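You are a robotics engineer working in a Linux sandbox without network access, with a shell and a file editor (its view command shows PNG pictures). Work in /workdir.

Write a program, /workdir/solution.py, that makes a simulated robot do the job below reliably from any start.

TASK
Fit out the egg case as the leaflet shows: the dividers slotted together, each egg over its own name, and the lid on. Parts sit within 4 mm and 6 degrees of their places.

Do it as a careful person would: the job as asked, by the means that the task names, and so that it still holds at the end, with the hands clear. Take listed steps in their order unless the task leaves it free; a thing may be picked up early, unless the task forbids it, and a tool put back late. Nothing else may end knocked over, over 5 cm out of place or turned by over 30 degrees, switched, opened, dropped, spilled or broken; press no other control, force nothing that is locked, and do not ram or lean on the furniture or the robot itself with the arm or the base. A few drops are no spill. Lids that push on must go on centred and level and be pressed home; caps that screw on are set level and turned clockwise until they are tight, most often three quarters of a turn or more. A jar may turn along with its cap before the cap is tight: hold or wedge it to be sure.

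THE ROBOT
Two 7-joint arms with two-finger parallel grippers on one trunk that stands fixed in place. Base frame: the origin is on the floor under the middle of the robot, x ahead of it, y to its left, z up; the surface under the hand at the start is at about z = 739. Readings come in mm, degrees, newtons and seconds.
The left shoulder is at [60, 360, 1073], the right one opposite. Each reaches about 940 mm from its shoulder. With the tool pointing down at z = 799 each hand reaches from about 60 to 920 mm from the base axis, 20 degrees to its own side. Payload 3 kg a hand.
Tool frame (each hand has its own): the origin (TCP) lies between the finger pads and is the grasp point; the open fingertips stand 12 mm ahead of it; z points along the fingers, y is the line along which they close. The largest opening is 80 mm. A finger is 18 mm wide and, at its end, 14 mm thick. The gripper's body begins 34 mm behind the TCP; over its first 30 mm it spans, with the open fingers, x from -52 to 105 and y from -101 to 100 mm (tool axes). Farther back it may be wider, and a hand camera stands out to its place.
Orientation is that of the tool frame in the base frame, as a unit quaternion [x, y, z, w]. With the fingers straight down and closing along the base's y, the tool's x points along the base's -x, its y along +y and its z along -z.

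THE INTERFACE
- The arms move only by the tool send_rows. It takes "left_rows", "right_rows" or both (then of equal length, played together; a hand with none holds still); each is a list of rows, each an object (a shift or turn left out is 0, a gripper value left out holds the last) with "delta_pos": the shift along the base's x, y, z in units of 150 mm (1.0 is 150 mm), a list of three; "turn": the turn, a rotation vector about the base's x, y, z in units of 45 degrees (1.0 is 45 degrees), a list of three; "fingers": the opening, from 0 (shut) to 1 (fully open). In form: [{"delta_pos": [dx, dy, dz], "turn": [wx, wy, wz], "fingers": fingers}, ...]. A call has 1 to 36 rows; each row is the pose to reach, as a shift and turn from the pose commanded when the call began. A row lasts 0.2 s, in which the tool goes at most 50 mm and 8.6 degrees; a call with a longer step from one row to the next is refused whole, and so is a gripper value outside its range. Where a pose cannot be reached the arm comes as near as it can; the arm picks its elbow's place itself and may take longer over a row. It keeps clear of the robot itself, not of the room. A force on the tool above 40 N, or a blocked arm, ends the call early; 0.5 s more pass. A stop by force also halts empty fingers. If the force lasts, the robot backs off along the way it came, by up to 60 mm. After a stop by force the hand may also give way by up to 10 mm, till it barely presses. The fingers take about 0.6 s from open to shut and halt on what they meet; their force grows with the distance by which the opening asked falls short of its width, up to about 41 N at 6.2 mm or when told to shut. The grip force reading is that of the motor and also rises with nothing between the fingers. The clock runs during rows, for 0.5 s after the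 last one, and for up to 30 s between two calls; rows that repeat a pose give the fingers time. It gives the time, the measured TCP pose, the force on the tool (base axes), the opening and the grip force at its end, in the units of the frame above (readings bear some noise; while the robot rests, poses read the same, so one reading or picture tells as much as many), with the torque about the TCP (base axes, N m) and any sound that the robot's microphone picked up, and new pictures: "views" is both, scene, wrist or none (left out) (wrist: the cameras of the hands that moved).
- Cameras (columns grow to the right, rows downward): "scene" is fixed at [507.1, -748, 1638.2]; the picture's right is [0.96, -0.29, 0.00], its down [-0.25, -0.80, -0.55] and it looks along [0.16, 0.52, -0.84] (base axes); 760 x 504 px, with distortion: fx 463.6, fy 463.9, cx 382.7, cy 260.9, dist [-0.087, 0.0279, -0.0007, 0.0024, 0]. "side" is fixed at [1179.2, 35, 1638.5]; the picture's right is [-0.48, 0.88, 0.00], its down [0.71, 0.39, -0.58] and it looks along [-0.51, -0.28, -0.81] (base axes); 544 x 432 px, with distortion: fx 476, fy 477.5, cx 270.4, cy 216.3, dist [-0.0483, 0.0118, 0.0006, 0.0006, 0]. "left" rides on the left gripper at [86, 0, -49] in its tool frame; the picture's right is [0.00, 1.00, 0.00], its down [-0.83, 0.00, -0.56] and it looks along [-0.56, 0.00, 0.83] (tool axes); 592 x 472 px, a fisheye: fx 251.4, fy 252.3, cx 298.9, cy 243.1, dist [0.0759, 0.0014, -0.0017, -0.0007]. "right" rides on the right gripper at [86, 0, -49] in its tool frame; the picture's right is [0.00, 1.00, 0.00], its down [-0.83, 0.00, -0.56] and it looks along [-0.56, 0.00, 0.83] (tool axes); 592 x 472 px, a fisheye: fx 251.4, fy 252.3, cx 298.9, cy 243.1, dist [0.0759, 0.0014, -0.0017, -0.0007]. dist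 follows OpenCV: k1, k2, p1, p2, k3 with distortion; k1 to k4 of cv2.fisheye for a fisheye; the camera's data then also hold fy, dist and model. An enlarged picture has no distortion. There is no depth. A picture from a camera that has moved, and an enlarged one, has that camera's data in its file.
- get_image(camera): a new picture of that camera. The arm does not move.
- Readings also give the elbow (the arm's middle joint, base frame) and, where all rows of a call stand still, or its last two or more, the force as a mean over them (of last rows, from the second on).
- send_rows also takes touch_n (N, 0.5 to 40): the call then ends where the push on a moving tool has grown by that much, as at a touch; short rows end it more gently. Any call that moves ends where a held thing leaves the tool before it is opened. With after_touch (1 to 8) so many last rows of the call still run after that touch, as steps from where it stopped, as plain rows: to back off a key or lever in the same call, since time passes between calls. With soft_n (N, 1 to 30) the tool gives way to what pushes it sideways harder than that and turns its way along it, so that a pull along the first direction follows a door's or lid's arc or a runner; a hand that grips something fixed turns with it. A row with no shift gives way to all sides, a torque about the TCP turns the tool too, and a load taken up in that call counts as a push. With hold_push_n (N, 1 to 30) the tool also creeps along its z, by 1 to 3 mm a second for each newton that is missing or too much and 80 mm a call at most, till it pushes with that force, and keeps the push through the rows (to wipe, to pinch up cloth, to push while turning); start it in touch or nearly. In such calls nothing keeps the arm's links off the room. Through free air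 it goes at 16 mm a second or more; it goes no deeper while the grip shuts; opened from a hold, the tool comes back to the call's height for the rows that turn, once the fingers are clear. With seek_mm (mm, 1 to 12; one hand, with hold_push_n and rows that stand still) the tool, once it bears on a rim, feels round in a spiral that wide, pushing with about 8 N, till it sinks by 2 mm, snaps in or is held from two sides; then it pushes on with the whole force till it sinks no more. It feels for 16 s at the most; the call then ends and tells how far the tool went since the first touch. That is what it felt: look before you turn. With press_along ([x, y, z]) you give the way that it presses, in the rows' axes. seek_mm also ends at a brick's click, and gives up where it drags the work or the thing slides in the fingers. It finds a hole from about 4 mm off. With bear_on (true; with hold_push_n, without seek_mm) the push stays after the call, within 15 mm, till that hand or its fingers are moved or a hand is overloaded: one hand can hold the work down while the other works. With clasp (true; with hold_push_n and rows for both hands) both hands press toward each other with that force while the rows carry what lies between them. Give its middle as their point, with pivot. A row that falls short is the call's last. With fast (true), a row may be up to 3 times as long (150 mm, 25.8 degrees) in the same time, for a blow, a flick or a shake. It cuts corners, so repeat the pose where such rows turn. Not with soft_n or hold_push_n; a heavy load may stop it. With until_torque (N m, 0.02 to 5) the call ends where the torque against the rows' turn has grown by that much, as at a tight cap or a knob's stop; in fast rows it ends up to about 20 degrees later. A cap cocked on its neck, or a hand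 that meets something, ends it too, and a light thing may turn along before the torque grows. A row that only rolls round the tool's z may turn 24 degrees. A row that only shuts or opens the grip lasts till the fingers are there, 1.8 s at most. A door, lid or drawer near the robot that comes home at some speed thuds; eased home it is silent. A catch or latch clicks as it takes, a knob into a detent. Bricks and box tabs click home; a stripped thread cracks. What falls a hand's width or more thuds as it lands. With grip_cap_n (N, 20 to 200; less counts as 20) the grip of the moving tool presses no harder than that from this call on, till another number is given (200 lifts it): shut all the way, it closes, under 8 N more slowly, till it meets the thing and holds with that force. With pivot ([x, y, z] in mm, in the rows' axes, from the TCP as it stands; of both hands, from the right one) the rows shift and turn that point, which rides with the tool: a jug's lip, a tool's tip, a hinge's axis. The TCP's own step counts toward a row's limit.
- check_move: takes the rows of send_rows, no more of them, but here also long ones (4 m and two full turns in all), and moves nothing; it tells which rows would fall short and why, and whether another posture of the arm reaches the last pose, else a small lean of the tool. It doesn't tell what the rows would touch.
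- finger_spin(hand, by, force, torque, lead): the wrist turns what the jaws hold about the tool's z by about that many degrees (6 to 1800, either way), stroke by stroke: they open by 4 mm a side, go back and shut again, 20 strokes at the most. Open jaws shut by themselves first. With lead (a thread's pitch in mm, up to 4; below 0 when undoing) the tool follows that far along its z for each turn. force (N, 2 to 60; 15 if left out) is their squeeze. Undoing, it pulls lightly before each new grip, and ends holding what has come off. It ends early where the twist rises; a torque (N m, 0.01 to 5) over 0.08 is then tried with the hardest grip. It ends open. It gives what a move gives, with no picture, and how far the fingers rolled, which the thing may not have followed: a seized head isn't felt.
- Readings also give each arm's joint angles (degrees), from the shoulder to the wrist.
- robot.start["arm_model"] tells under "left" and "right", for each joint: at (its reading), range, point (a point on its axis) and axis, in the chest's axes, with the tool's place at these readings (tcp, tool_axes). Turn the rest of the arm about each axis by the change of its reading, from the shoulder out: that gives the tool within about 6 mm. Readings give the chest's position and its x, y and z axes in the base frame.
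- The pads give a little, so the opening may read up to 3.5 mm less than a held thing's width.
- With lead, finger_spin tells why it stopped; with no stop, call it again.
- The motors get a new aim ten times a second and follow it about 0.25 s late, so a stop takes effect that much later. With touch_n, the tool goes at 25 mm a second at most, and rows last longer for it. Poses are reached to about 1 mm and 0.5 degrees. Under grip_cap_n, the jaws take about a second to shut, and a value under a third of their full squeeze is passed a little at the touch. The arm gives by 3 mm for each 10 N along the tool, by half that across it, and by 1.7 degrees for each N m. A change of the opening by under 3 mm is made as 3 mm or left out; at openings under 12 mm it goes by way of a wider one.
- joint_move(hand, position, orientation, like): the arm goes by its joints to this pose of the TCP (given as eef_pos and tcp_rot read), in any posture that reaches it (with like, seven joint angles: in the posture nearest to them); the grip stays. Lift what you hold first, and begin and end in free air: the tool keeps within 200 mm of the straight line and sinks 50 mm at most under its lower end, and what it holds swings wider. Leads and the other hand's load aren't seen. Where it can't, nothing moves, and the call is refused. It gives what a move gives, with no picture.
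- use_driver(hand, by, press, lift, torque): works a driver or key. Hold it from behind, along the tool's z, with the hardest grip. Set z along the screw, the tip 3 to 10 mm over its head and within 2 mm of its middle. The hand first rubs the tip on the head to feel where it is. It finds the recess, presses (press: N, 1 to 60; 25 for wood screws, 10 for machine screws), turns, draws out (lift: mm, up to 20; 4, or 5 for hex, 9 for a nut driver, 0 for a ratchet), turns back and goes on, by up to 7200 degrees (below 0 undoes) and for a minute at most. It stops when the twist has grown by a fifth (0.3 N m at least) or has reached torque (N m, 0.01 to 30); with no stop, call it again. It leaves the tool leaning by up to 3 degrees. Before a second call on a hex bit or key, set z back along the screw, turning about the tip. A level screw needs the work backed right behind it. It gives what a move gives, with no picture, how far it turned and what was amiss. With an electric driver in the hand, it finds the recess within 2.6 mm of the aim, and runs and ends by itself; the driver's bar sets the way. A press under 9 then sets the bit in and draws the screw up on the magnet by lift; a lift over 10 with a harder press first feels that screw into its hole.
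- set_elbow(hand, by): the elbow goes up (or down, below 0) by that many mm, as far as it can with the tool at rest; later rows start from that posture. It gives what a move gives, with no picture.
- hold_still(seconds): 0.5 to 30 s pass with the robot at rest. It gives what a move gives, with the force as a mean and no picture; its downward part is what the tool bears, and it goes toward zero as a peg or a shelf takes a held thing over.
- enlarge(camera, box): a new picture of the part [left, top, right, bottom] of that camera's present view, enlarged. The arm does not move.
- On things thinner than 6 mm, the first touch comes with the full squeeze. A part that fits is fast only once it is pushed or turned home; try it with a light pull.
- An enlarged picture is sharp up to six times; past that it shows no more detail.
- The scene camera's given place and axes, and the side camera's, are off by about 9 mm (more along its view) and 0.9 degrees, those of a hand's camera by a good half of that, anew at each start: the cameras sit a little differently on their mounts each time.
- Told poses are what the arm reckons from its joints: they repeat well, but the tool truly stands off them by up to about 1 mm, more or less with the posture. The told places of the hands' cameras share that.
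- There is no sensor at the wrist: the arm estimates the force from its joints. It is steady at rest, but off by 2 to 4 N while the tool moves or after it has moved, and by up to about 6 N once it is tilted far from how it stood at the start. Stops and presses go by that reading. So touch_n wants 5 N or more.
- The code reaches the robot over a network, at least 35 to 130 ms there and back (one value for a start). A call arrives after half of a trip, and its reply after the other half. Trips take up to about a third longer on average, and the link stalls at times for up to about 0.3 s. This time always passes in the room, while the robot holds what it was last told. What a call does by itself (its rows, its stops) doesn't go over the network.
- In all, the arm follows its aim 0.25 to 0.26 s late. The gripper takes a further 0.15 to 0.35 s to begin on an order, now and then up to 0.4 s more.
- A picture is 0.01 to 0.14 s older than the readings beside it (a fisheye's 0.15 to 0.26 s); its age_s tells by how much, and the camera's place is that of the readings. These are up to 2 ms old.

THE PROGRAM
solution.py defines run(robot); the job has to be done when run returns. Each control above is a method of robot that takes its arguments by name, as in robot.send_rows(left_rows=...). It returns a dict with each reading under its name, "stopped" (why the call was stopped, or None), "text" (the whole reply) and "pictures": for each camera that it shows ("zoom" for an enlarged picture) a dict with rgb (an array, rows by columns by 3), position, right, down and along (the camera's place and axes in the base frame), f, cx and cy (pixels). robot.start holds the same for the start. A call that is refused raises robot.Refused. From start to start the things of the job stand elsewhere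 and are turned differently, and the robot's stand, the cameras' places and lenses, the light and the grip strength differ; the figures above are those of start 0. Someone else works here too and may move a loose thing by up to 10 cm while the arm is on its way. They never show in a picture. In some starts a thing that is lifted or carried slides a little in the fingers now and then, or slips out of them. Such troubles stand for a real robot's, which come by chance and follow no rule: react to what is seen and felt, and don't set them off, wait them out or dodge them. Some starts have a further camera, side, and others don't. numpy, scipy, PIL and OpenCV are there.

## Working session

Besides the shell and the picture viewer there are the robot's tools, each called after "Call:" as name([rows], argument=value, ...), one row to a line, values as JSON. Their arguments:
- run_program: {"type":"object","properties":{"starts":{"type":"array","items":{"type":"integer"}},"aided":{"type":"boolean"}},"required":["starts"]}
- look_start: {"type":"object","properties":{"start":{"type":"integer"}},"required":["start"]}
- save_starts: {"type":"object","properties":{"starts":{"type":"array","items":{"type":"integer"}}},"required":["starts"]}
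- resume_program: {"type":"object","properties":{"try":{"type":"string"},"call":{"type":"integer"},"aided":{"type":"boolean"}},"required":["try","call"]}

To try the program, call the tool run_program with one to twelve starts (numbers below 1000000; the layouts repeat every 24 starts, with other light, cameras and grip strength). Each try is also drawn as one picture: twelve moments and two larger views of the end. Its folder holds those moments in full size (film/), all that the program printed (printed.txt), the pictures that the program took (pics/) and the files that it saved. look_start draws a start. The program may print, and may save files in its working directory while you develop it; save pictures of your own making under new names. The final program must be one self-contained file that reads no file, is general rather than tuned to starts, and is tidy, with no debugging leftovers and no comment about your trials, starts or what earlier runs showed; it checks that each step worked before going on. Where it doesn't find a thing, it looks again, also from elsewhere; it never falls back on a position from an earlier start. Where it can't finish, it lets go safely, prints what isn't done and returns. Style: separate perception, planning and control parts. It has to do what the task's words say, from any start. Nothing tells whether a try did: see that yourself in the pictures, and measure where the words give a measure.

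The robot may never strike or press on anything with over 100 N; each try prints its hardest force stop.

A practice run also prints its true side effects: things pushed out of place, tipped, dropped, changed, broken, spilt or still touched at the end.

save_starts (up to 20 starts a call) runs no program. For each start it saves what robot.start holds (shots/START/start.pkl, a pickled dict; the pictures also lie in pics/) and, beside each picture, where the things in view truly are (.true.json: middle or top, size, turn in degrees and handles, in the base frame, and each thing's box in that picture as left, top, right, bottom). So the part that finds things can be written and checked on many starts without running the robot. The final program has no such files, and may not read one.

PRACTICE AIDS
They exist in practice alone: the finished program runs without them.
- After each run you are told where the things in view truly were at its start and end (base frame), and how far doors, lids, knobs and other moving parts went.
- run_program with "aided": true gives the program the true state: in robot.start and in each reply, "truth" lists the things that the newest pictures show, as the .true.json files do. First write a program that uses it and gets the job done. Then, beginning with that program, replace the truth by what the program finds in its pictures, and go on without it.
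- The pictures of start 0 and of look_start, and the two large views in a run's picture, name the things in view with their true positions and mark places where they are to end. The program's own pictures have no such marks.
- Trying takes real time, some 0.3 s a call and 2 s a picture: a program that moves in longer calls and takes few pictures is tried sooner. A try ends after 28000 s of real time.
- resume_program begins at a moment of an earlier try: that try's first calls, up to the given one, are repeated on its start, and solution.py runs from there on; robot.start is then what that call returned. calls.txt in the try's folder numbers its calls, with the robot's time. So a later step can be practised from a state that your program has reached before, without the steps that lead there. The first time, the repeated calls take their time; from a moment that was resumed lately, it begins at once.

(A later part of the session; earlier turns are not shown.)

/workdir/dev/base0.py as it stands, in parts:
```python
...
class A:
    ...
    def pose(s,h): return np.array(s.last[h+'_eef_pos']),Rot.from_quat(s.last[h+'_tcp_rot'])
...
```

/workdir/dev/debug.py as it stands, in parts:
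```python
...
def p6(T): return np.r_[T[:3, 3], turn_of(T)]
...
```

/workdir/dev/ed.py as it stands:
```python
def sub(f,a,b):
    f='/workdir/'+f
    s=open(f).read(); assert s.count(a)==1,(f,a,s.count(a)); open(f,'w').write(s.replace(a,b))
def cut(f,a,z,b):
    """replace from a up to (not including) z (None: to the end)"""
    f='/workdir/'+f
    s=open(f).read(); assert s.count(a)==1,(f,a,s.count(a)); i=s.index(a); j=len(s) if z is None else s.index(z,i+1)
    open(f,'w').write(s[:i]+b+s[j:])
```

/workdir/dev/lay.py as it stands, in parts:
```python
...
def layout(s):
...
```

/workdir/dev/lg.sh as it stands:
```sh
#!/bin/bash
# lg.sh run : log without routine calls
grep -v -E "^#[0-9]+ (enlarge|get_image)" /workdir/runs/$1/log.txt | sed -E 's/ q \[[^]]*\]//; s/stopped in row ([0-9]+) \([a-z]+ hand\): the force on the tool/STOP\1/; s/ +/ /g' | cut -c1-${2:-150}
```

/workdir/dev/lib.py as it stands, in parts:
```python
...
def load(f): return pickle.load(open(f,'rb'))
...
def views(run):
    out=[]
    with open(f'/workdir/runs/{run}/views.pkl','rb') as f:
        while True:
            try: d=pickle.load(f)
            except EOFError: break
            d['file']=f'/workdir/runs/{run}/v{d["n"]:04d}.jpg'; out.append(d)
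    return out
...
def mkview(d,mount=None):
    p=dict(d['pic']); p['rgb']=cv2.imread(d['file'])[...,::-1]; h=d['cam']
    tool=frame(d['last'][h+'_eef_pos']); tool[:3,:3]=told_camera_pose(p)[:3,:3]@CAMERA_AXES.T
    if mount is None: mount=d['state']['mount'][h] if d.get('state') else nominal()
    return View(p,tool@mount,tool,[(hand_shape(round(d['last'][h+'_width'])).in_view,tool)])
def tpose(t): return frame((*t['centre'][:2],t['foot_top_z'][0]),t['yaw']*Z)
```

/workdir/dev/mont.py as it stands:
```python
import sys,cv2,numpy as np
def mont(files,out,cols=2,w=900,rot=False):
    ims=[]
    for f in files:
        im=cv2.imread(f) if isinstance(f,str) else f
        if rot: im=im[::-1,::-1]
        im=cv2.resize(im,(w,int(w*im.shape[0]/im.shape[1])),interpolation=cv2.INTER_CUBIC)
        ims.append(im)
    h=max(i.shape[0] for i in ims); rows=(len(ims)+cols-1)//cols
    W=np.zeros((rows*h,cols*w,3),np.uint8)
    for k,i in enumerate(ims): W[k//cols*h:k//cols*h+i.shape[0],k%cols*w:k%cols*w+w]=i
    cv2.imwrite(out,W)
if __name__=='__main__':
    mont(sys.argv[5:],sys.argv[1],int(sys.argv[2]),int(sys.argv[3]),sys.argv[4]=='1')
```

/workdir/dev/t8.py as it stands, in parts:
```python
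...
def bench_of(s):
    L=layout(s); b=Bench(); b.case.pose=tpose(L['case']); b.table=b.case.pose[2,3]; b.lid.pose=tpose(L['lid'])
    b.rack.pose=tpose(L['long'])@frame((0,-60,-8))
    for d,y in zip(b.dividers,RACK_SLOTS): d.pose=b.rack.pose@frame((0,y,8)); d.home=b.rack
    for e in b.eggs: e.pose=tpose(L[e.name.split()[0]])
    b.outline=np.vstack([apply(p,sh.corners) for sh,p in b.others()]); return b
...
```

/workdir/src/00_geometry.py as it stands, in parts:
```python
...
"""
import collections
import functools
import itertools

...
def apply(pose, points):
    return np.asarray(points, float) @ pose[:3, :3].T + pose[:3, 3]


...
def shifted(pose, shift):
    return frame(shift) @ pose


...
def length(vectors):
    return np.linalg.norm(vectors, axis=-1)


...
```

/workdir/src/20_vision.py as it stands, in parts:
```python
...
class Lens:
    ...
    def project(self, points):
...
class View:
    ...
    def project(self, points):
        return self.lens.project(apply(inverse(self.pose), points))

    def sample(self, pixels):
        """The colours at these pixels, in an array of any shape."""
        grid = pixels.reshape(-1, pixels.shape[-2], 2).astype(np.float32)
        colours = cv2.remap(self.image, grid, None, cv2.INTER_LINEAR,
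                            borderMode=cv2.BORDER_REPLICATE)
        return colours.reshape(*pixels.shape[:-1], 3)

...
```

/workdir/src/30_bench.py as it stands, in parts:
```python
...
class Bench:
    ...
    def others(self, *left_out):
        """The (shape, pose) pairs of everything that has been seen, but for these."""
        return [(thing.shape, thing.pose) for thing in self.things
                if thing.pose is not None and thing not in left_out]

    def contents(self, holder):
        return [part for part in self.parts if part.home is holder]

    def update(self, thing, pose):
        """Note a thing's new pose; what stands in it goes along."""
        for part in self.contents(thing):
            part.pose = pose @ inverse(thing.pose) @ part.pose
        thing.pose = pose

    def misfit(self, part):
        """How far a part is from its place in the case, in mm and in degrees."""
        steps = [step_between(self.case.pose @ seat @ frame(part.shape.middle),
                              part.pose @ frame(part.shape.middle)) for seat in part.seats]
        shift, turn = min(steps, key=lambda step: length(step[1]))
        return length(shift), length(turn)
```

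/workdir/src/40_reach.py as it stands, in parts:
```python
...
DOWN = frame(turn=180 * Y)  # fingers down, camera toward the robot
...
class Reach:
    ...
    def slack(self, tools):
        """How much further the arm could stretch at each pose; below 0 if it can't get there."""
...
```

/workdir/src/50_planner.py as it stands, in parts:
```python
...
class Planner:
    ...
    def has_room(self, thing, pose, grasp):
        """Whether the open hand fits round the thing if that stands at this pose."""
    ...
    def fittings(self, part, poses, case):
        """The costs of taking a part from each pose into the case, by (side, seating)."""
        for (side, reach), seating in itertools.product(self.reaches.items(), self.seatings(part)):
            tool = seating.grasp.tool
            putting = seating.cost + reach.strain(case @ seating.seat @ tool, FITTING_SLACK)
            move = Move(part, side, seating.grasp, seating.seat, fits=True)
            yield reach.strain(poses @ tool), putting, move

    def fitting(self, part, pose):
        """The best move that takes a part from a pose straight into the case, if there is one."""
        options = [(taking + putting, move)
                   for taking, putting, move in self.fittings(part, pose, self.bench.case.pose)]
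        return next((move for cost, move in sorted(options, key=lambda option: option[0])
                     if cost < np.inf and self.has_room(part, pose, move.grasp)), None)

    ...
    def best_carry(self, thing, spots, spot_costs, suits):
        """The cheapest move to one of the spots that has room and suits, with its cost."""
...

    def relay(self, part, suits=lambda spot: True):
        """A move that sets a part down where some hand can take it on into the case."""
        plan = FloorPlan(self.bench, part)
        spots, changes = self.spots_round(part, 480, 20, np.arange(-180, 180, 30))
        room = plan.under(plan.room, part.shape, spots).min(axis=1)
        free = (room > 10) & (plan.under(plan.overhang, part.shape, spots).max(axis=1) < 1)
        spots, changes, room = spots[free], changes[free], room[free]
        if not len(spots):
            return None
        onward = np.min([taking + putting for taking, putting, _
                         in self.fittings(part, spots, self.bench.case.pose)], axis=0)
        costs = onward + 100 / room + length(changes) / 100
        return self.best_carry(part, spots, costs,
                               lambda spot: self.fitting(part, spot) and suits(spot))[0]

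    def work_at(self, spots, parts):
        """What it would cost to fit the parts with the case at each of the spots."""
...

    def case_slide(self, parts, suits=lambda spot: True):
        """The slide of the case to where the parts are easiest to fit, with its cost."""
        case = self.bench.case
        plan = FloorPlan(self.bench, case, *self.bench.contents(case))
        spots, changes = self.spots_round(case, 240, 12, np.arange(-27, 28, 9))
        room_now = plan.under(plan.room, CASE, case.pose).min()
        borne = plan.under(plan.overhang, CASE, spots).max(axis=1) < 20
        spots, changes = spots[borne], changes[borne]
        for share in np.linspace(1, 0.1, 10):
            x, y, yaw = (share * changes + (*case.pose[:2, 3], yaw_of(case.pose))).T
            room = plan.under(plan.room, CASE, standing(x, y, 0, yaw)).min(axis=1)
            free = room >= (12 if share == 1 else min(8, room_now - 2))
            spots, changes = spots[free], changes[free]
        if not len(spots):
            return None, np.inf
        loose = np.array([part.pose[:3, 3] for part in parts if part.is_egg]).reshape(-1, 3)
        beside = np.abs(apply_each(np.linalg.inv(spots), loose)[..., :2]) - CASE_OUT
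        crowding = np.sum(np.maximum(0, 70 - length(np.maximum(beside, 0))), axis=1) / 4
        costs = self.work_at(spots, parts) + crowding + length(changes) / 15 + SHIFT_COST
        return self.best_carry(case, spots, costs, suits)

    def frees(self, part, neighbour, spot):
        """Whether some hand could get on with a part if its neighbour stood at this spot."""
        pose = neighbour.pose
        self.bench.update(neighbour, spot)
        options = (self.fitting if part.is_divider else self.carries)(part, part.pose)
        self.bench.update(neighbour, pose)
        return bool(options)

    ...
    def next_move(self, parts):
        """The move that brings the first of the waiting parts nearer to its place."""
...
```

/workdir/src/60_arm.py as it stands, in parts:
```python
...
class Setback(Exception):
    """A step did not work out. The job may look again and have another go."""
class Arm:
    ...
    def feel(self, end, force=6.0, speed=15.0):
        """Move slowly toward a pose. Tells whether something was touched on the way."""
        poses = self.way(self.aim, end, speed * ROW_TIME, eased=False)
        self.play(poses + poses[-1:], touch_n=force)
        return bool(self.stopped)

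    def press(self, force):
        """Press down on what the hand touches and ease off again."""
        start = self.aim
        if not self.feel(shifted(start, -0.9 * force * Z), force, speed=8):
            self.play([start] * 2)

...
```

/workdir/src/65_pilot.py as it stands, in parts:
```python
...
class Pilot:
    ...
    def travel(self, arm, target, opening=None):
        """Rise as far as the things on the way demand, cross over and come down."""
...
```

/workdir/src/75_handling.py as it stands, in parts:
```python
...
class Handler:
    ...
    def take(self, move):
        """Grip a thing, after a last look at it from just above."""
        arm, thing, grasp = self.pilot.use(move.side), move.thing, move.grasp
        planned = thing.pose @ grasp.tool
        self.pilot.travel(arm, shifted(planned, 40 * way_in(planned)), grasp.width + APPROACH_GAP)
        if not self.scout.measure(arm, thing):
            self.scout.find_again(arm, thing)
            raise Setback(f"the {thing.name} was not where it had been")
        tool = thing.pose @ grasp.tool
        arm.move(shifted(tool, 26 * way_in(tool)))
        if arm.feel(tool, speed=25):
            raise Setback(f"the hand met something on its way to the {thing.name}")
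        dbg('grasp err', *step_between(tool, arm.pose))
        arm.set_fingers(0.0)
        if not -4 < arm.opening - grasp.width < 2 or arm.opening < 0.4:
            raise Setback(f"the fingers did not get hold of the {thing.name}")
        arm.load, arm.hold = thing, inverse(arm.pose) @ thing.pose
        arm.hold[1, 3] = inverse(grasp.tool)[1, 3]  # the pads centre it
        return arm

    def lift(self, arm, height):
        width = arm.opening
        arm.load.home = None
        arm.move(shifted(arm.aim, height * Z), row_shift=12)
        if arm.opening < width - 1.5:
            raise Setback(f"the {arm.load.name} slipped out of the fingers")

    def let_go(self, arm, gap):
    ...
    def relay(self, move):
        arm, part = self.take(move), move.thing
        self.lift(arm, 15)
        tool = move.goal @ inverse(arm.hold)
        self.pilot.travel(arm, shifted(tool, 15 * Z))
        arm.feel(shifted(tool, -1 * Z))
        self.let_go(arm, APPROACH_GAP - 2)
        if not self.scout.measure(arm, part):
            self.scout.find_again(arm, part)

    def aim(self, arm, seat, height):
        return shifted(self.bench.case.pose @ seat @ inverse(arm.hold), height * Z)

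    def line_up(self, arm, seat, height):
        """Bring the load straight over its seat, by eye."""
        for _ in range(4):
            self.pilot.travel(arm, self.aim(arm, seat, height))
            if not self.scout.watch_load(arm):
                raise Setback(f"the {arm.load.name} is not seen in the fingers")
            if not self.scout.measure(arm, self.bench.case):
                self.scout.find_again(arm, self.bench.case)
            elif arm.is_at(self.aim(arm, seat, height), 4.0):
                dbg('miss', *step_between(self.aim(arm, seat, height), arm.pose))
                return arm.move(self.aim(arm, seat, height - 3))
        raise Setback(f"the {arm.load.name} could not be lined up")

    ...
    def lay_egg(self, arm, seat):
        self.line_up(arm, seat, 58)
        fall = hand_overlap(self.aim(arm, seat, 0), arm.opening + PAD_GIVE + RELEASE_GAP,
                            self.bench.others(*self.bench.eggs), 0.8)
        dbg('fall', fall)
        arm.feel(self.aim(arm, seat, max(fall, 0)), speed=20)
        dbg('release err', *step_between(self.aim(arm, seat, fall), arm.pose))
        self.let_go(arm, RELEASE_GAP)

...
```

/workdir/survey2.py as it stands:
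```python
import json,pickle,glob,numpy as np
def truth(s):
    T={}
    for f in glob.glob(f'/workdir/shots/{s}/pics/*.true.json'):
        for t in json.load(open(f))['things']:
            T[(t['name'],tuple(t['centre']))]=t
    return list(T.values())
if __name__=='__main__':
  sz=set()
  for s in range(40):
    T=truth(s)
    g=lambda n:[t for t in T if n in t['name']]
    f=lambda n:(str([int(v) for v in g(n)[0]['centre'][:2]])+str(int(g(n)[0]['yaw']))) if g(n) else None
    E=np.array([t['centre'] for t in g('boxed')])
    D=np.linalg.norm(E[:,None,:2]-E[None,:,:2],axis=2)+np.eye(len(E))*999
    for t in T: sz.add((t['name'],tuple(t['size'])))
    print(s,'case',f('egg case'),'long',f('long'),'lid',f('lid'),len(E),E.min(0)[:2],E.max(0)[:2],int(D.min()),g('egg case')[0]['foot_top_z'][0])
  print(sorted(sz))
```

Call:
run_program(starts=[5,0], aided=true)

```text
start 5: the program ran to its end; ended at 412 s after 251 calls; force stops 0; side effects: none; picture: runs/011_start5/film.png
truly, at the start (base frame, mm): egg case middle [782.0, -35.0, 776.0], turned -66.0 degrees; long divider middle [748.0, -335.0, 768.0], turned -70.0 degrees; short divider middle [636.0, -377.0, 768.0], turned -70.0 degrees; short divider middle [673.0, -363.0, 768.0], turned -70.0 degrees; short divider middle [711.0, -349.0, 768.0], turned -70.0 degrees; boxed thrush egg middle [735.0, 142.0, 763.0], turned -90.0 degrees; boxed dove egg middle [810.0, 136.0, 765.0], turned -95.0 degrees; boxed plover egg middle [620.0, 256.0, 768.0], turned -91.0 degrees; boxed rook egg middle [719.0, 224.0, 767.0], turned -110.0 degrees; boxed kestrel egg middle [830.0, 261.0, 767.0], turned -56.0 degrees; boxed grebe egg middle [647.0, 144.0, 767.0], turned -89.0 degrees; boxed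 nightjar egg middle [824.0, 380.0, 765.0], turned -97.0 degrees; boxed starling egg middle [647.0, 374.0, 765.0], turned -69.0 degrees; glazed lid middle [910.0, -340.0, 765.0], turned -98.0 degrees; divider rack middle [692.0, -356.0, 756.0], turned -70.0 degrees
truly, at the end (base frame, mm): egg case middle [639.0, -36.0, 776.0], turned -93.0 degrees; long divider middle [639.0, -36.0, 768.0], turned -93.0 degrees; short divider middle [637.0, -88.0, 768.0], turned 177.0 degrees; short divider middle [643.0, 16.0, 768.0], turned 177.0 degrees; short divider middle [639.0, -36.0, 768.0], turned 176.0 degrees; boxed thrush egg middle [669.0, 42.0, 771.0], turned -96.0 degrees; boxed dove egg middle [667.0, -10.0, 773.0], turned -94.0 degrees; boxed plover egg middle [664.0, -63.0, 776.0], turned -94.0 degrees; boxed rook egg middle [660.0, -115.0, 775.0], turned -95.0 degrees; boxed kestrel egg middle [618.0, 44.0, 775.0], turned -95.0 degrees; boxed grebe egg middle [614.0, -8.0, 775.0], turned -94.0 degrees; boxed nightjar egg middle [611.0, -60.0, 773.0], turned -94.0 degrees; boxed starling egg middle [608.0, -113.0, 773.0], turned -94.0 degrees; glazed lid middle [639.0, -36.0, 814.0], turned -94.0 degrees; divider rack middle [693.0, -356.0, 756.0], turned -70.0 degrees; egg case leaflet middle [1040.0, 70.0, 881.0], turned -103.0 degrees
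real 420

start 0: the program ran to its end; ended at 229 s after 155 calls; force stops 0; side effects: none; picture: runs/011_start0/film.png
truly, at the start (base frame, mm): egg case middle [763.0, -199.0, 767.0], turned -118.0 degrees; long divider middle [626.0, -509.0, 759.0], turned -108.0 degrees; short divider middle [512.0, -473.0, 759.0], turned -108.0 degrees; short divider middle [550.0, -485.0, 759.0], turned -108.0 degrees; short divider middle [588.0, -497.0, 759.0], turned -108.0 degrees; boxed thrush egg middle [758.0, -32.0, 755.0], turned -99.0 degrees; boxed dove egg middle [859.0, -45.0, 756.0], turned -113.0 degrees; boxed plover egg middle [691.0, 60.0, 760.0], turned -90.0 degrees; boxed rook egg middle [795.0, 46.0, 759.0], turned -97.0 degrees; boxed kestrel egg middle [874.0, 54.0, 759.0], turned -109.0 degrees; boxed grebe egg middle [667.0, -51.0, 758.0], turned -110.0 degrees; boxed nightjar egg middle [811.0, 133.0, 757.0], turned -84.0 degrees; boxed starling egg middle [693.0, 154.0, 756.0], turned -116.0 degrees; glazed lid middle [749.0, -464.0, 756.0], turned -101.0 degrees; divider rack middle [569.0, -491.0, 748.0], turned -108.0 degrees
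truly, at the end (base frame, mm): egg case middle [679.0, -211.0, 767.0], turned -145.0 degrees; long divider middle [680.0, -210.0, 759.0], turned -145.0 degrees; short divider middle [637.0, -240.0, 759.0], turned 125.0 degrees; short divider middle [722.0, -181.0, 759.0], turned 125.0 degrees; short divider middle [680.0, -211.0, 759.0], turned 125.0 degrees; boxed thrush egg middle [758.0, -32.0, 755.0], turned -99.0 degrees; boxed dove egg middle [859.0, -45.0, 756.0], turned -113.0 degrees; boxed plover egg middle [691.0, 60.0, 760.0], turned -90.0 degrees; boxed rook egg middle [795.0, 46.0, 759.0], turned -97.0 degrees; boxed kestrel egg middle [874.0, 54.0, 759.0], turned -109.0 degrees; boxed grebe egg middle [667.0, -51.0, 758.0], turned -110.0 degrees; boxed nightjar egg middle [811.0, 133.0, 757.0], turned -84.0 degrees; boxed starling egg middle [693.0, 154.0, 756.0], turned -116.0 degrees; glazed lid middle [749.0, -464.0, 756.0], turned -101.0 degrees; egg case leaflet middle [1036.0, -341.0, 872.0], turned -92.0 degrees
the hand met something on its way to the dove egg
real 258
```

```bash
cd /workdir; dev/lg.sh 011_start5 170 | grep -E "^egg|sunk|WIG|== move|fall|release|check.*(egg|lid)|hold.*(egg|lid)|pressed|sound|heard"; dev/lg.sh 011_start5 | tail -14 | grep "^#"; echo;  dev/lg.sh 011_start0 200 | grep -E "sunk|WIG"; tail -14 runs/011_start0/log.txt | cut -c1-200
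```

```text
egg thrush egg [734.93 140.58 747.28 -0. -0. -90.45] 0.87 [ 0.21 0.09 -0.04]
egg dove egg [809.98 134.61 747.28 -0. -0. -94.88] 0.8 [0.09 0.1 0.03]
egg plover egg [619.97 255.45 747.28 -0. -0. -90.91] 0.8 [0.18 0.23 0.38]
egg rook egg [ 718.72 222.73 747.28 -0. -0. -109.88] 0.72 [0.25 0.16 0.2 ]
egg kestrel egg [830.25 260.46 747.28 0. 0. -55.98] 0.84 [0.11 0.17 0.2 ]
egg grebe egg [647.11 143.03 747.28 0. 0. -88.9 ] 0.83 [0.16 0.16 0.16]
egg nightjar egg [823.88 379.08 747.28 -0. -0. -97.66] 0.79 [0.11 0.1 0.03]
egg starling egg [647.04 373.81 747.28 0. 0. -69.52] 0.86 [0.26 0.09 0.04]
== move case right False [ 0. -54.5 53. 0. -0. 180. ] [638.21 -35.49 747.28 -0. -0. -93.67]
== move long divider right True [ 26. 0. 20. 0. -0. 180.] [0. 0. 8. 0. 0. 0.]
sunk True 0.69 [0.13 0.22 0. ] [-0.03 0.15 -0.03]
pressed 0.6888979790535359 STOP5 changed by as much as was asked; the commanded pose now lies on the row's line, as far along as the tool got
== move middle short divider right True [ 13.5 0. 20. 0. -0. 180. ] [ 0. 0. 8. 0. 0. -90.]
sunk True 0.48 [-0.21 0.62 0. ] [-0. 0.03 0.11]
pressed 0.38020456135927816 STOP5 changed by as much as was asked; the commanded pose now lies on the row's line, as far along as the tool got
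== move left short divider right True [ 13.5 0. 20. 0. -0. 180. ] [-52. 0. 8. 0. 0. -90.]
sunk True 0.36 [0.05 0.08 0. ] [-0.14 -0.14 -0.01]
pressed 0.36051381387801484 STOP5 changed by as much as was asked; the commanded pose now lies on the row's line, as far along as the tool got
== move right short divider right True [ 13.5 0. 20. 0. -0. 180. ] [ 52. 0. 8. 0. 0. -90.]
sunk True 0.31 [ 0.2 -0.3 0. ] [ 0.14 0.16 -0.19]
pressed 0.30654360001449277 STOP5 changed by as much as was asked; the commanded pose now lies on the row's line, as far along as the tool got
== move dove egg left True [ -0. -1.07 30.55 11.77 -11.77 89.44] [-26. 26. 15.27 0. 0. 0. ]
hold dove egg [ 0.06 0.28 -0.43 0.22 0.77 -0.06] 0.76 [ 1.46 0.11 -0.93 -0.17 -2.88 0.11] 0.77
fall 8.255304743054976
release err [-0.05 -0.18 0.44] [-0.08 0.1 -0.19]
check dove egg [ 0.5 0.08 0.68 -0.89 -0.24 -0.8 ] 0.91
== move plover egg left True [-0. -0. 33.62 0. -0. 90. ] [26. 26. 11.18 0. 0. 0. ]
hold plover egg [-0.04 0.04 -1.12 -0.06 -0.04 -0.1 ] 0.75 [-0.01 0.04 -1.15 -0.08 -0.1 -0.16] 0.75
fall 4.741458653933604
release err [0.55 0.18 0.18] [-0.06 -0.03 0.18]
check plover egg [ 0.05 0.31 0.84 -1.01 -0.27 -0.48] 0.86
== move thrush egg left True [-0. 0. 29.19 0. -0. 0. ] [-78. 26. 39.61 0. 0. 0. ]
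hold thrush egg [-0.91 0.02 -0.03 -0.54 -0.65 -1.33] 0.76 [ 0.96 -0.02 -0.77 0.1 -2.69 0.18] 0.75
fall 31.630485609437944
release err [-0.04 -0.1 -0.11] [-0.02 -0.03 -0.12]
check thrush egg [-0.97 -0.5 -0.06 0.34 -1.18 -1.47] 0.79
== move rook egg left True [-0. -1.66 32.76 12. -0. -0. ] [78. 26. 30.67 0. 0. 0. ]
hold rook egg [ 0.43 0.05 -0.49 -0.17 -0.44 -0.51] 0.76 [ 0.49 0.05 -0.53 -0.16 -0.61 -0.49] 0.76
fall 23.086811151535542
release err [ 0.09 -0.42 0.27] [ 0.13 -0.15 0.11]
check rook egg [ 0.05 -0.17 0.57 -0.04 0.3 -1.07] 0.81
== move nightjar egg left True [-0. -0. 30.89 0. -0. 90. ] [ 26. -26. 13.91 0. 0. 0. ]
hold nightjar egg [-0.21 0.16 -0.29 -0.19 0. -0.76] 0.77 [ 1.44 0.12 -0.83 -0.09 -3.65 -0.55] 0.76
fall 7.288933321582851
release err [0.15 0.35 0.3 ] [-0.05 -0.23 0.06]
check nightjar egg [-0.34 -0.02 0.35 -0.02 -0.14 -1.23] 0.9
== move grebe egg left True [-0. -0. 32.25 0. -0. 90. ] [-26. -26. 12.55 0. 0. 0. ]
hold grebe egg [-0.26 0.16 -0.57 0.02 -0.16 -0.3 ] 0.80 [-0.25 0.15 -0.57 -0.05 -0.3 -0.41] 0.80
fall 5.352727749935264
release err [-0.14 0.31 0.42] [-0.02 0.07 0.12]
check grebe egg [-0.5 -0.39 0.77 0.29 0.05 -1.21] 0.98
== move starling egg left True [-0. 0.84 30.17 -6. -0. 0. ] [ 78. -26. 36.12 0. 0. 0. ]
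hold starling egg [ 1.15 -0.04 -0.64 0.08 -1.1 1.08] 0.73 [ 0.96 0.02 -0.42 0.58 -2.39 1.21] 0.74
fall 29.243650418911958
release err [ 0.02 -0. 0.22] [0.03 0.05 0.11]
check starling egg [ 0.96 -0.06 0.4 -0.02 0.37 0.35] 0.79
== move kestrel egg left True [ -1.07 0.84 32.55 -5.97 -14.99 0.79] [-78. -26. 34.76 0. 0. 0. ]
hold kestrel egg [-0.51 0.02 -0.8 -0.29 -0.4 0.11] 0.78 [ 0.28 0.12 -0.85 0.44 -5.58 0.27] 0.76
fall 27.662024312027217
release err [0.26 0.23 0.66] [ 0.08 0.15 -0.11]
check kestrel egg [ 0.77 0.22 -0.11 0.17 -0.3 -0.8 ] 0.86
== move lid right True [ -0. -1.32 31.24 31.3 31.3 -85.99] [ 0. 0. 49. 0. 0. 0.]
hold lid [ 0.2 -0.28 -0.21 0.09 0.01 0.04] 0.84 [ 0.2 -0.28 -0.21 0.09 0.02 0.04] 0.84
sunk True 0.79 [0.33 0.3 0. ] [-0.09 -0.3 -0.05]
pressed -2.7133240908913194 STOP11 changed by as much as was asked; the commanded pose now lies on the row's line, as far along as the tool got
check lid [-0.26 0.04 0.91 0.05 -0.03 -0. ] 0.87
#245 402.0 r 4 [638.1, -36.6, 854.1] F [-1.8, -1.0, -0.6] w 21.0 
#246 405.3 r 15 {'touch_n': 6.0} [638.7, -36.2, 827.7] F [-0.8, -1.1, 0.4] w 21.0 STOP14 changed by as much as was asked; the commanded pose now lies 
#247 408.2 r 16 {'touch_n': 26} [638.7, -36.2, 824.2] F [-3.6, -1.4, 2.5] w 21.0 STOP11 changed by as much as was asked; the commanded pose now lies o
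#248 409.7 r 1 [638.7, -36.2, 824.2] F [-2.2, -0.8, 2.2] w 28.0 
#249 411.7 r 7 [638.2, -36.6, 869.0] F [-1.8, -1.6, 2.2] w 28.0 

sunk True 0.47 [-0.04 -0.73 0. ] [ 0.32 0.12 -0.2 ]
sunk True 1.01 [-0.1 -0.4 0. ] [ 0.04 -0.18 0.04]
sunk True 1.0 [0.18 0.49 0. ] [ 0.06 -0.2 -0.3 ]
sunk True 0.85 [0.21 0.27 0. ] [-0.24 0.15 -0.03]
== step at call 148
== move dove egg right False [  0.65  -2.43  14.26  29.36  38.26 -70.88] [ 620.95 -103.37  739.62   -0.     -0.   -142.8 ]
#149 223.7 r 22  [848.9, -48.0, 833.8] F [0.0, 0.8, 0.4] w 49.9 q [27, 62, -9, 66, -46, 19, -100] 
   off [0.02 0.61 0.19] [ 0.09  0.25 -0.13]
#150 225.5 r 6  [858.4, -43.0, 794.1] F [0.6, 2.3, 0.1] w 49.9 q [27, 71, -10, 57, -48, 19, -103] 
   off [-0.06  0.03  0.21] [ 0.02  0.2  -0.02]
#151 enlarge {'camera': 'right', 'box': [248, 274, 344, 366]}
inspect dove egg [ 1.93 -1.09  1.13  0.    0.   -0.02] 0.85
#152 227.1 r 4  [856.7, -44.1, 779.9] F [1.0, 3.9, -0.1] w 49.9 q [27, 72, -10, 57, -48, 18, -102] 
   off [-0.01  0.29  0.01] [ 0.08  0.35 -0.1 ]
#153 229.1 r 7 {'touch_n': 6.0} [856.6, -44.0, 756.1] F [-2.2, 1.8, -0.1] w 49.9 q [27, 76, -11, 53, -48, 18, -101] stopped in row 7 (right hand): the force on the tool changed by as much as was asked
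SETBACK the hand met something on its way to the dove egg
#154 get_image {'camera': 'left'}
#155 get_image {'camera': 'right'}
```

View /workdir/runs/011_start5/film.png

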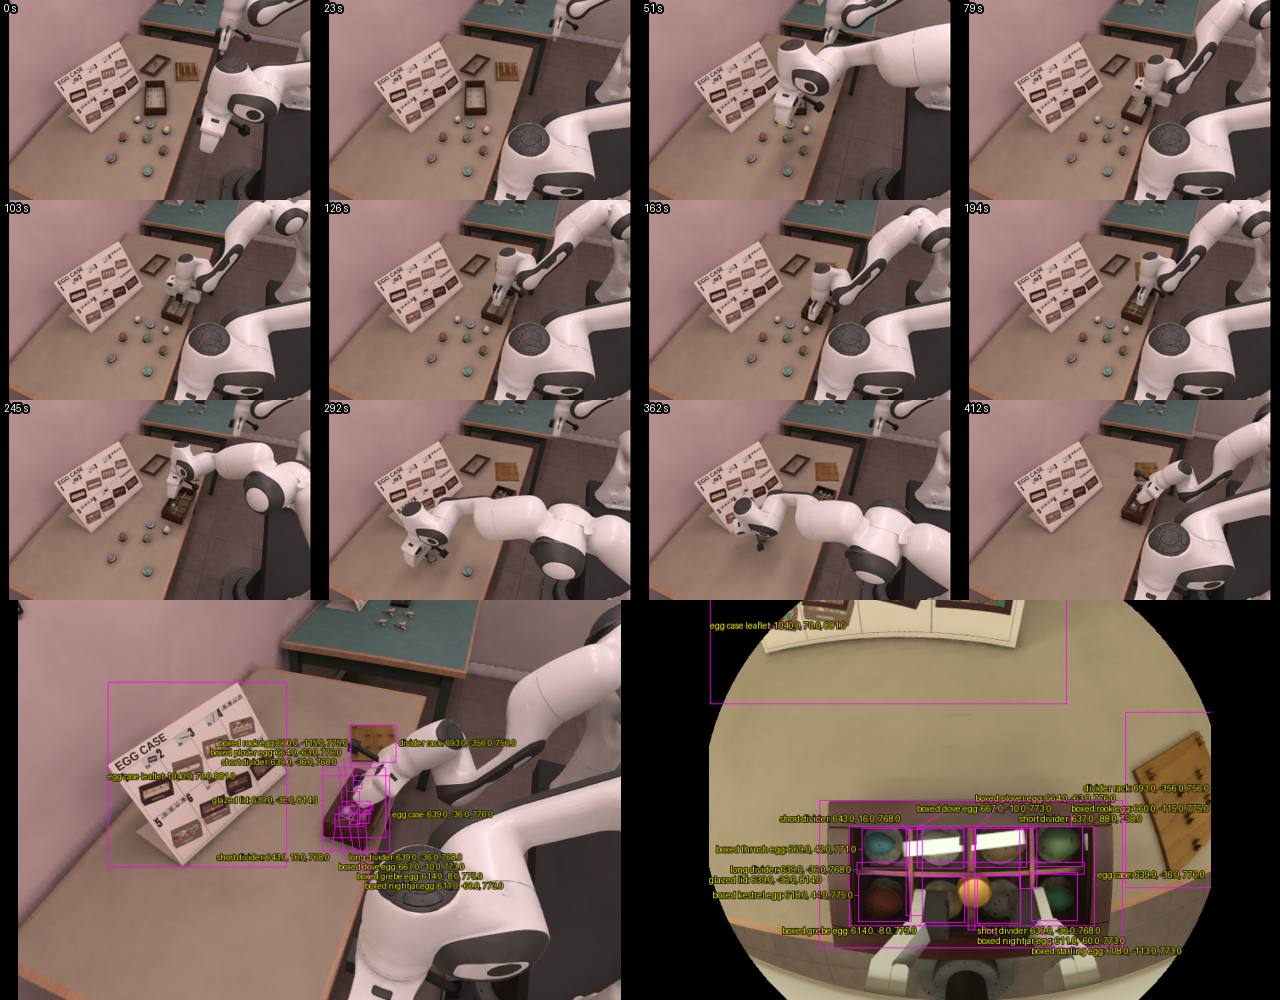

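```bash
cd /workdir/dev && cat > t10.py <<'E'
import sys; sys.argv=['x','8']
exec(open('t8.py').read().split('cache={}')[0])
b=bench_of(1); P=Planner(b,RE)
im=np.full((700,1100,3),255,np.uint8); px=lambda p:np.c_[550-p[:,1]*.9,700-(p[:,0]-400)*.9].astype(np.int32)
def show(c):
    for sh,p in b.others(): cv2.polylines(im,[cv2.convexHull(px(apply(p,sh.corners)))],1,c)
show((0,0,0)); cv2.polylines(im,[cv2.convexHull(px(b.outline))],1,(0,200,0))
m=P.next_move(b.parts); b.update(b.case,m.goal); show((0,0,255)); cv2.imwrite('../pics/a.png',im[150:650])
for i in (0,1): b.parts[i].pose=b.case.pose@b.parts[i].seats[0]; b.parts[i].home=b.case
p=b.parts[2]
for t,u,m in P.fittings(p,p.pose,b.case.pose):
    if t<np.inf and m.side=='right':
        s=RE['right'].slack(b.case.pose@m.goal@m.grasp.tool)
        if s>-5: print(p6(m.grasp.tool@DOWN),s,P.has_room(p,p.pose,m.grasp))
E
python3 t10.py
```

```text
(no output)
```

View /workdir/pics/a.png

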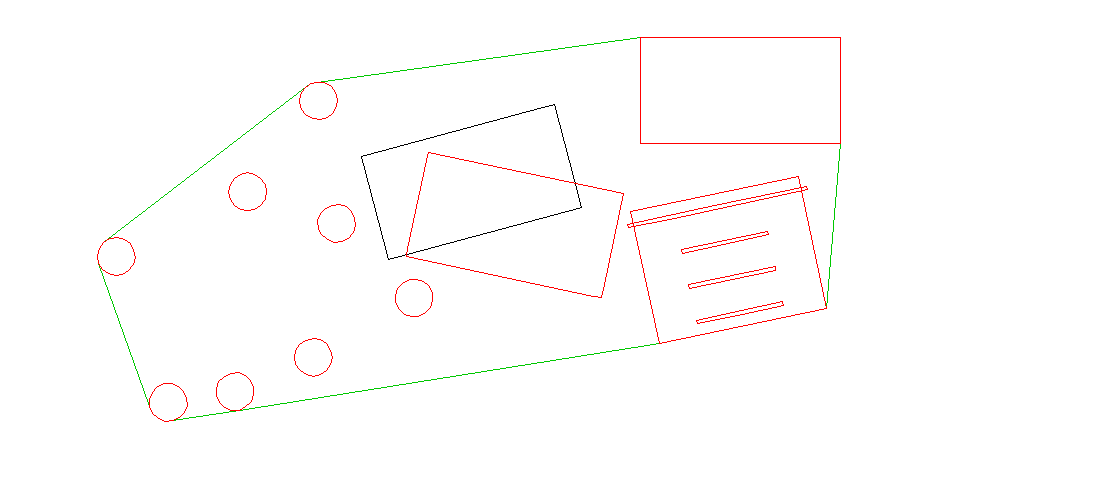

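```bash
cd /workdir/dev && cat t3.py | head -12; cat > t11.py <<'E'
from lib import *
from lay import layout
ims=[]
for s in (1,2,3,6,8,9,11,12,13):
    V=[d for d in views(f'007_start{s}') if d['box'] is None][:2]
    L=layout(s); z=tpose(L['case'])[2,3]
    g=np.mgrid[0:330,0:700]; P=np.stack([1000-g[0]*2.,700-g[1]*2.,0*g[0]+z],-1)
    vs={d['cam']:mkview(d) for d in V}
    im=np.where(P[...,1:2]>0,*(vs[h].sample(vs[h].project(P)) for h in('left','right')))
    ims.append(np.ascontiguousarray(im[...,::-1].astype(np.uint8)))
mont(ims,'../pics/a.png',3,520)
E
python3 t11.py
```

```text
from lib import *
import time
M=load('mounts.pkl'); ET=[];DT=[]
def moved(e,T): return edge_rows(apply(T,e[:,:3]),e[:,3:6]@T[:3,:3].T,e[:,6:9]@T[:3,:3].T,e[:,9])
top=lambda e:e[e[:,2]>20]
full=np.vstack([RACK.from_above]+[moved(top(s.from_above),frame((0,y,8))) for s,y in zip([LONG_DIVIDER]+[SHORT_DIVIDER]*3,RACK_SLOTS)])
for s in [1,2,3,5,6,8,9,11,13,14,15]:
    D=views(f'007_start{s}'); L={t['name']:t for d in D for t in d['truth']}; t=time.time(); C=tpose(L['egg case']); z=C[2,3]
    V=[mkview(D[0],M[s,'left']),mkview(D[2],M[s,'right'])]; P=PlanView(V,z); o=f'{s} '
    for k,e,yaws in(('glazed lid',LID.from_above,np.arange(-180,0,3)),('divider rack',full,np.arange(-180,180,4)),('leaflet',LEAFLET.fixed_edges,np.arange(-150,-30,2))):
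        c=P.candidates(e,yaws,2,30)
        err=p6(inverse(tpose(L[k]))@c[0][1])[[0,1,5]].round() if k in L else p6(c[0][1])[[0,1,5]].round()
```

View /workdir/pics/a.png

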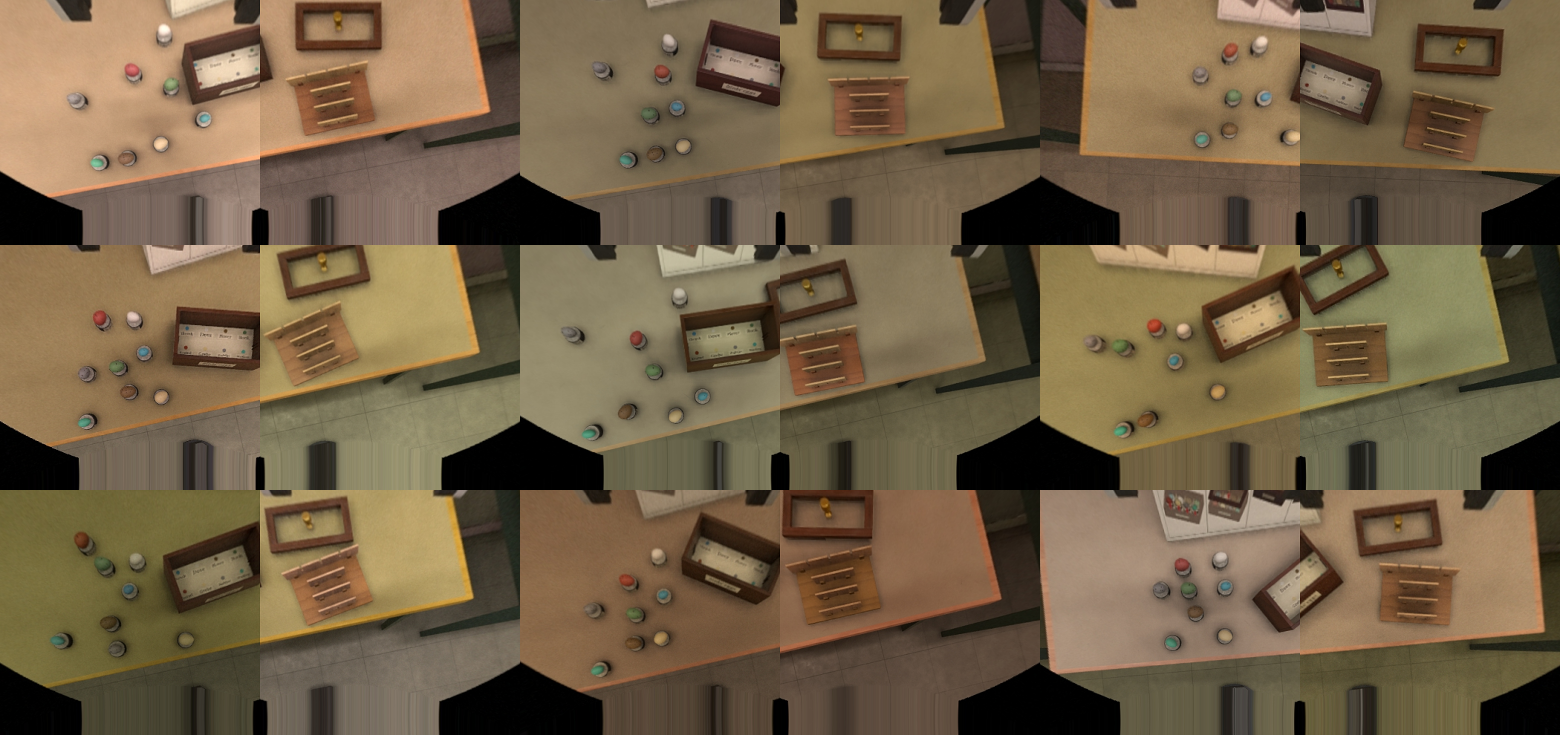

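```bash
cd /workdir/dev && python3 - <<'E'
from ed import *
cut('src/50_planner.py','    def frees(',None,'''    def within_reach(self, part, spot):
        """Whether the hands could get on with a part if the case stood at this spot."""
        with self.bench.supposing(self.bench.case, spot):
            return (self.work_at(spot, [part]) < np.inf
                    and bool((self.fitting if part.is_divider else self.carries)(part, part.pose)))

    def plain_move(self, parts):
        """A move of the first of the parts, or of the case, that gets that part on."""
        part, case = parts[0], self.bench.case
        suits = functools.partial(self.within_reach, part)
        staying = self.work_at(case.pose, parts) if suits(case.pose) else np.inf
        if staying == np.inf or not self.bench.contents(case):
            move, cost = self.case_slide(parts, suits)
            if cost < staying or staying == np.inf:
                return move
        return self.fitting(part, part.pose) or self.relay(part)

    def next_move(self, parts):
        """A plain move, else one that takes a later part out of the way of a plain move."""
        if move := self.plain_move(parts):
            return move
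        for other in parts[1:]:
            if not other.is_divider:
                with self.bench.supposing(other, shifted(other.pose, -2000 * X)):
                    wanted = self.plain_move([part for part in parts if part is not other])
                if wanted and (move := self.relay(other, wanted)):
                    return move
        return None
''')
sub('src/50_planner.py','def case_slide(self, parts, suits=lambda spot: True):','def case_slide(self, parts, suits):')
sub('src/50_planner.py','def relay(self, part, suits=lambda spot: True):','def relay(self, part, clear_of=None):')
sub('src/50_planner.py','''        return self.best_carry(part, spots, costs,
                               lambda spot: self.fitting(part, spot) and suits(spot))[0]
''','''        return self.best_carry(part, spots, costs, lambda spot: self.fitting(part, spot))[0]
''')
sub('src/50_planner.py','''        spots, changes, room = spots[free], changes[free], room[free]
''','''        for pose in (clear_of.thing.pose, clear_of.goal) if clear_of else ():
            free &= length((spots - pose)[:, :2, 3]) > clear_of.thing.shape.radius + 80
        spots, changes, room = spots[free], changes[free], room[free]
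''')
sub('src/30_bench.py','''    def misfit(''','''    @contextlib.contextmanager
    def supposing(self, thing, pose):
        """Have a thing stand elsewhere for a while, to plan with."""
        true_pose = thing.pose
        self.update(thing, pose)
        yield
        self.update(thing, true_pose)

    def misfit(''')
sub('src/00_geometry.py','import collections\n','import collections\nimport contextlib\n')
sub('src/60_arm.py','''    def press(''','''    def creep(self, end):
        """Feel the way to a pose, trying again after a touch. Returns the way that is left."""
        left = np.inf
        while self.feel(end, speed=25 if left == np.inf else 10):
            before, left = left, length((end - self.pose)[:3, 3])
            if left < 1.0 or left > before - 0.8:
                return left
        return 0.0

    def press(''')
sub('src/75_handling.py','if arm.feel(tool, speed=25):','if arm.creep(tool) > 2.5:')
sub('src/75_handling.py','arm.feel(shifted(tool, -1 * Z))','arm.creep(shifted(tool, -1 * Z))')
sub('src/75_handling.py','arm.feel(self.aim(arm, seat, max(fall, 0)), speed=20)','arm.creep(self.aim(arm, seat, max(fall, 0)))')
sub('src/75_handling.py','''        for _ in range(4):
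            self.pilot.travel(arm, self.aim(arm, seat, height))
''','''        width = arm.opening
        for _ in range(4):
            self.pilot.travel(arm, self.aim(arm, seat, height))
            if arm.opening < width - 2:
                raise Setback(f"the {arm.load.name} slipped out of the fingers")
''')
E
(python3 t8.py 0 1 2 3 4 5 6 7 8 9 10 11 > /tmp/a.txt & python3 t8.py 12 13 14 15 16 17 18 19 20 21 22 23 > /tmp/b.txt; wait); head -2 /tmp/a.txt; grep -E "FAIL|LOOP" /tmp/[ab].txt; cd ..; ./build.sh dev/debug.py
```

```text
0: lon:r0/213,95 mid:r0/252,89 lef:r0/291,53 rig:r0/330,121 dov:[CASE r0/122,195 [-96,-12,-27]][DOVE r35/22,187 [-240,-60,-60]]r0/184,143 plo:r0/43,190 thr:r0/29,97 roo:[ROOK l20/48,128 [-120,0,30]]r12/101,255 nig:l15/59,46 gre:r0/119,161 sta:l15/178,58 kes:[KEST l45/19,144 [-220,-60,30]]r12/67,100 lid:r0/103,180  10
1: lon:[CASE l0/81,96 [-48,-48,-27]]r0/58,41 mid:r12/97,14 lef:[THRU l0/144,177 [0,200,30]][CASE l0/86,179 [-108,12,18]]r0/139,65 rig:r0/178,115 dov:l30/36,194 plo:l0/283,98 thr:l0/180,153 roo:l12/123,102 nig:l0/124,140 gre:l0/237,170 sta:l6/270,93 kes:l6/42,179 lid:r40/29,172  6
1830 solution.py
```

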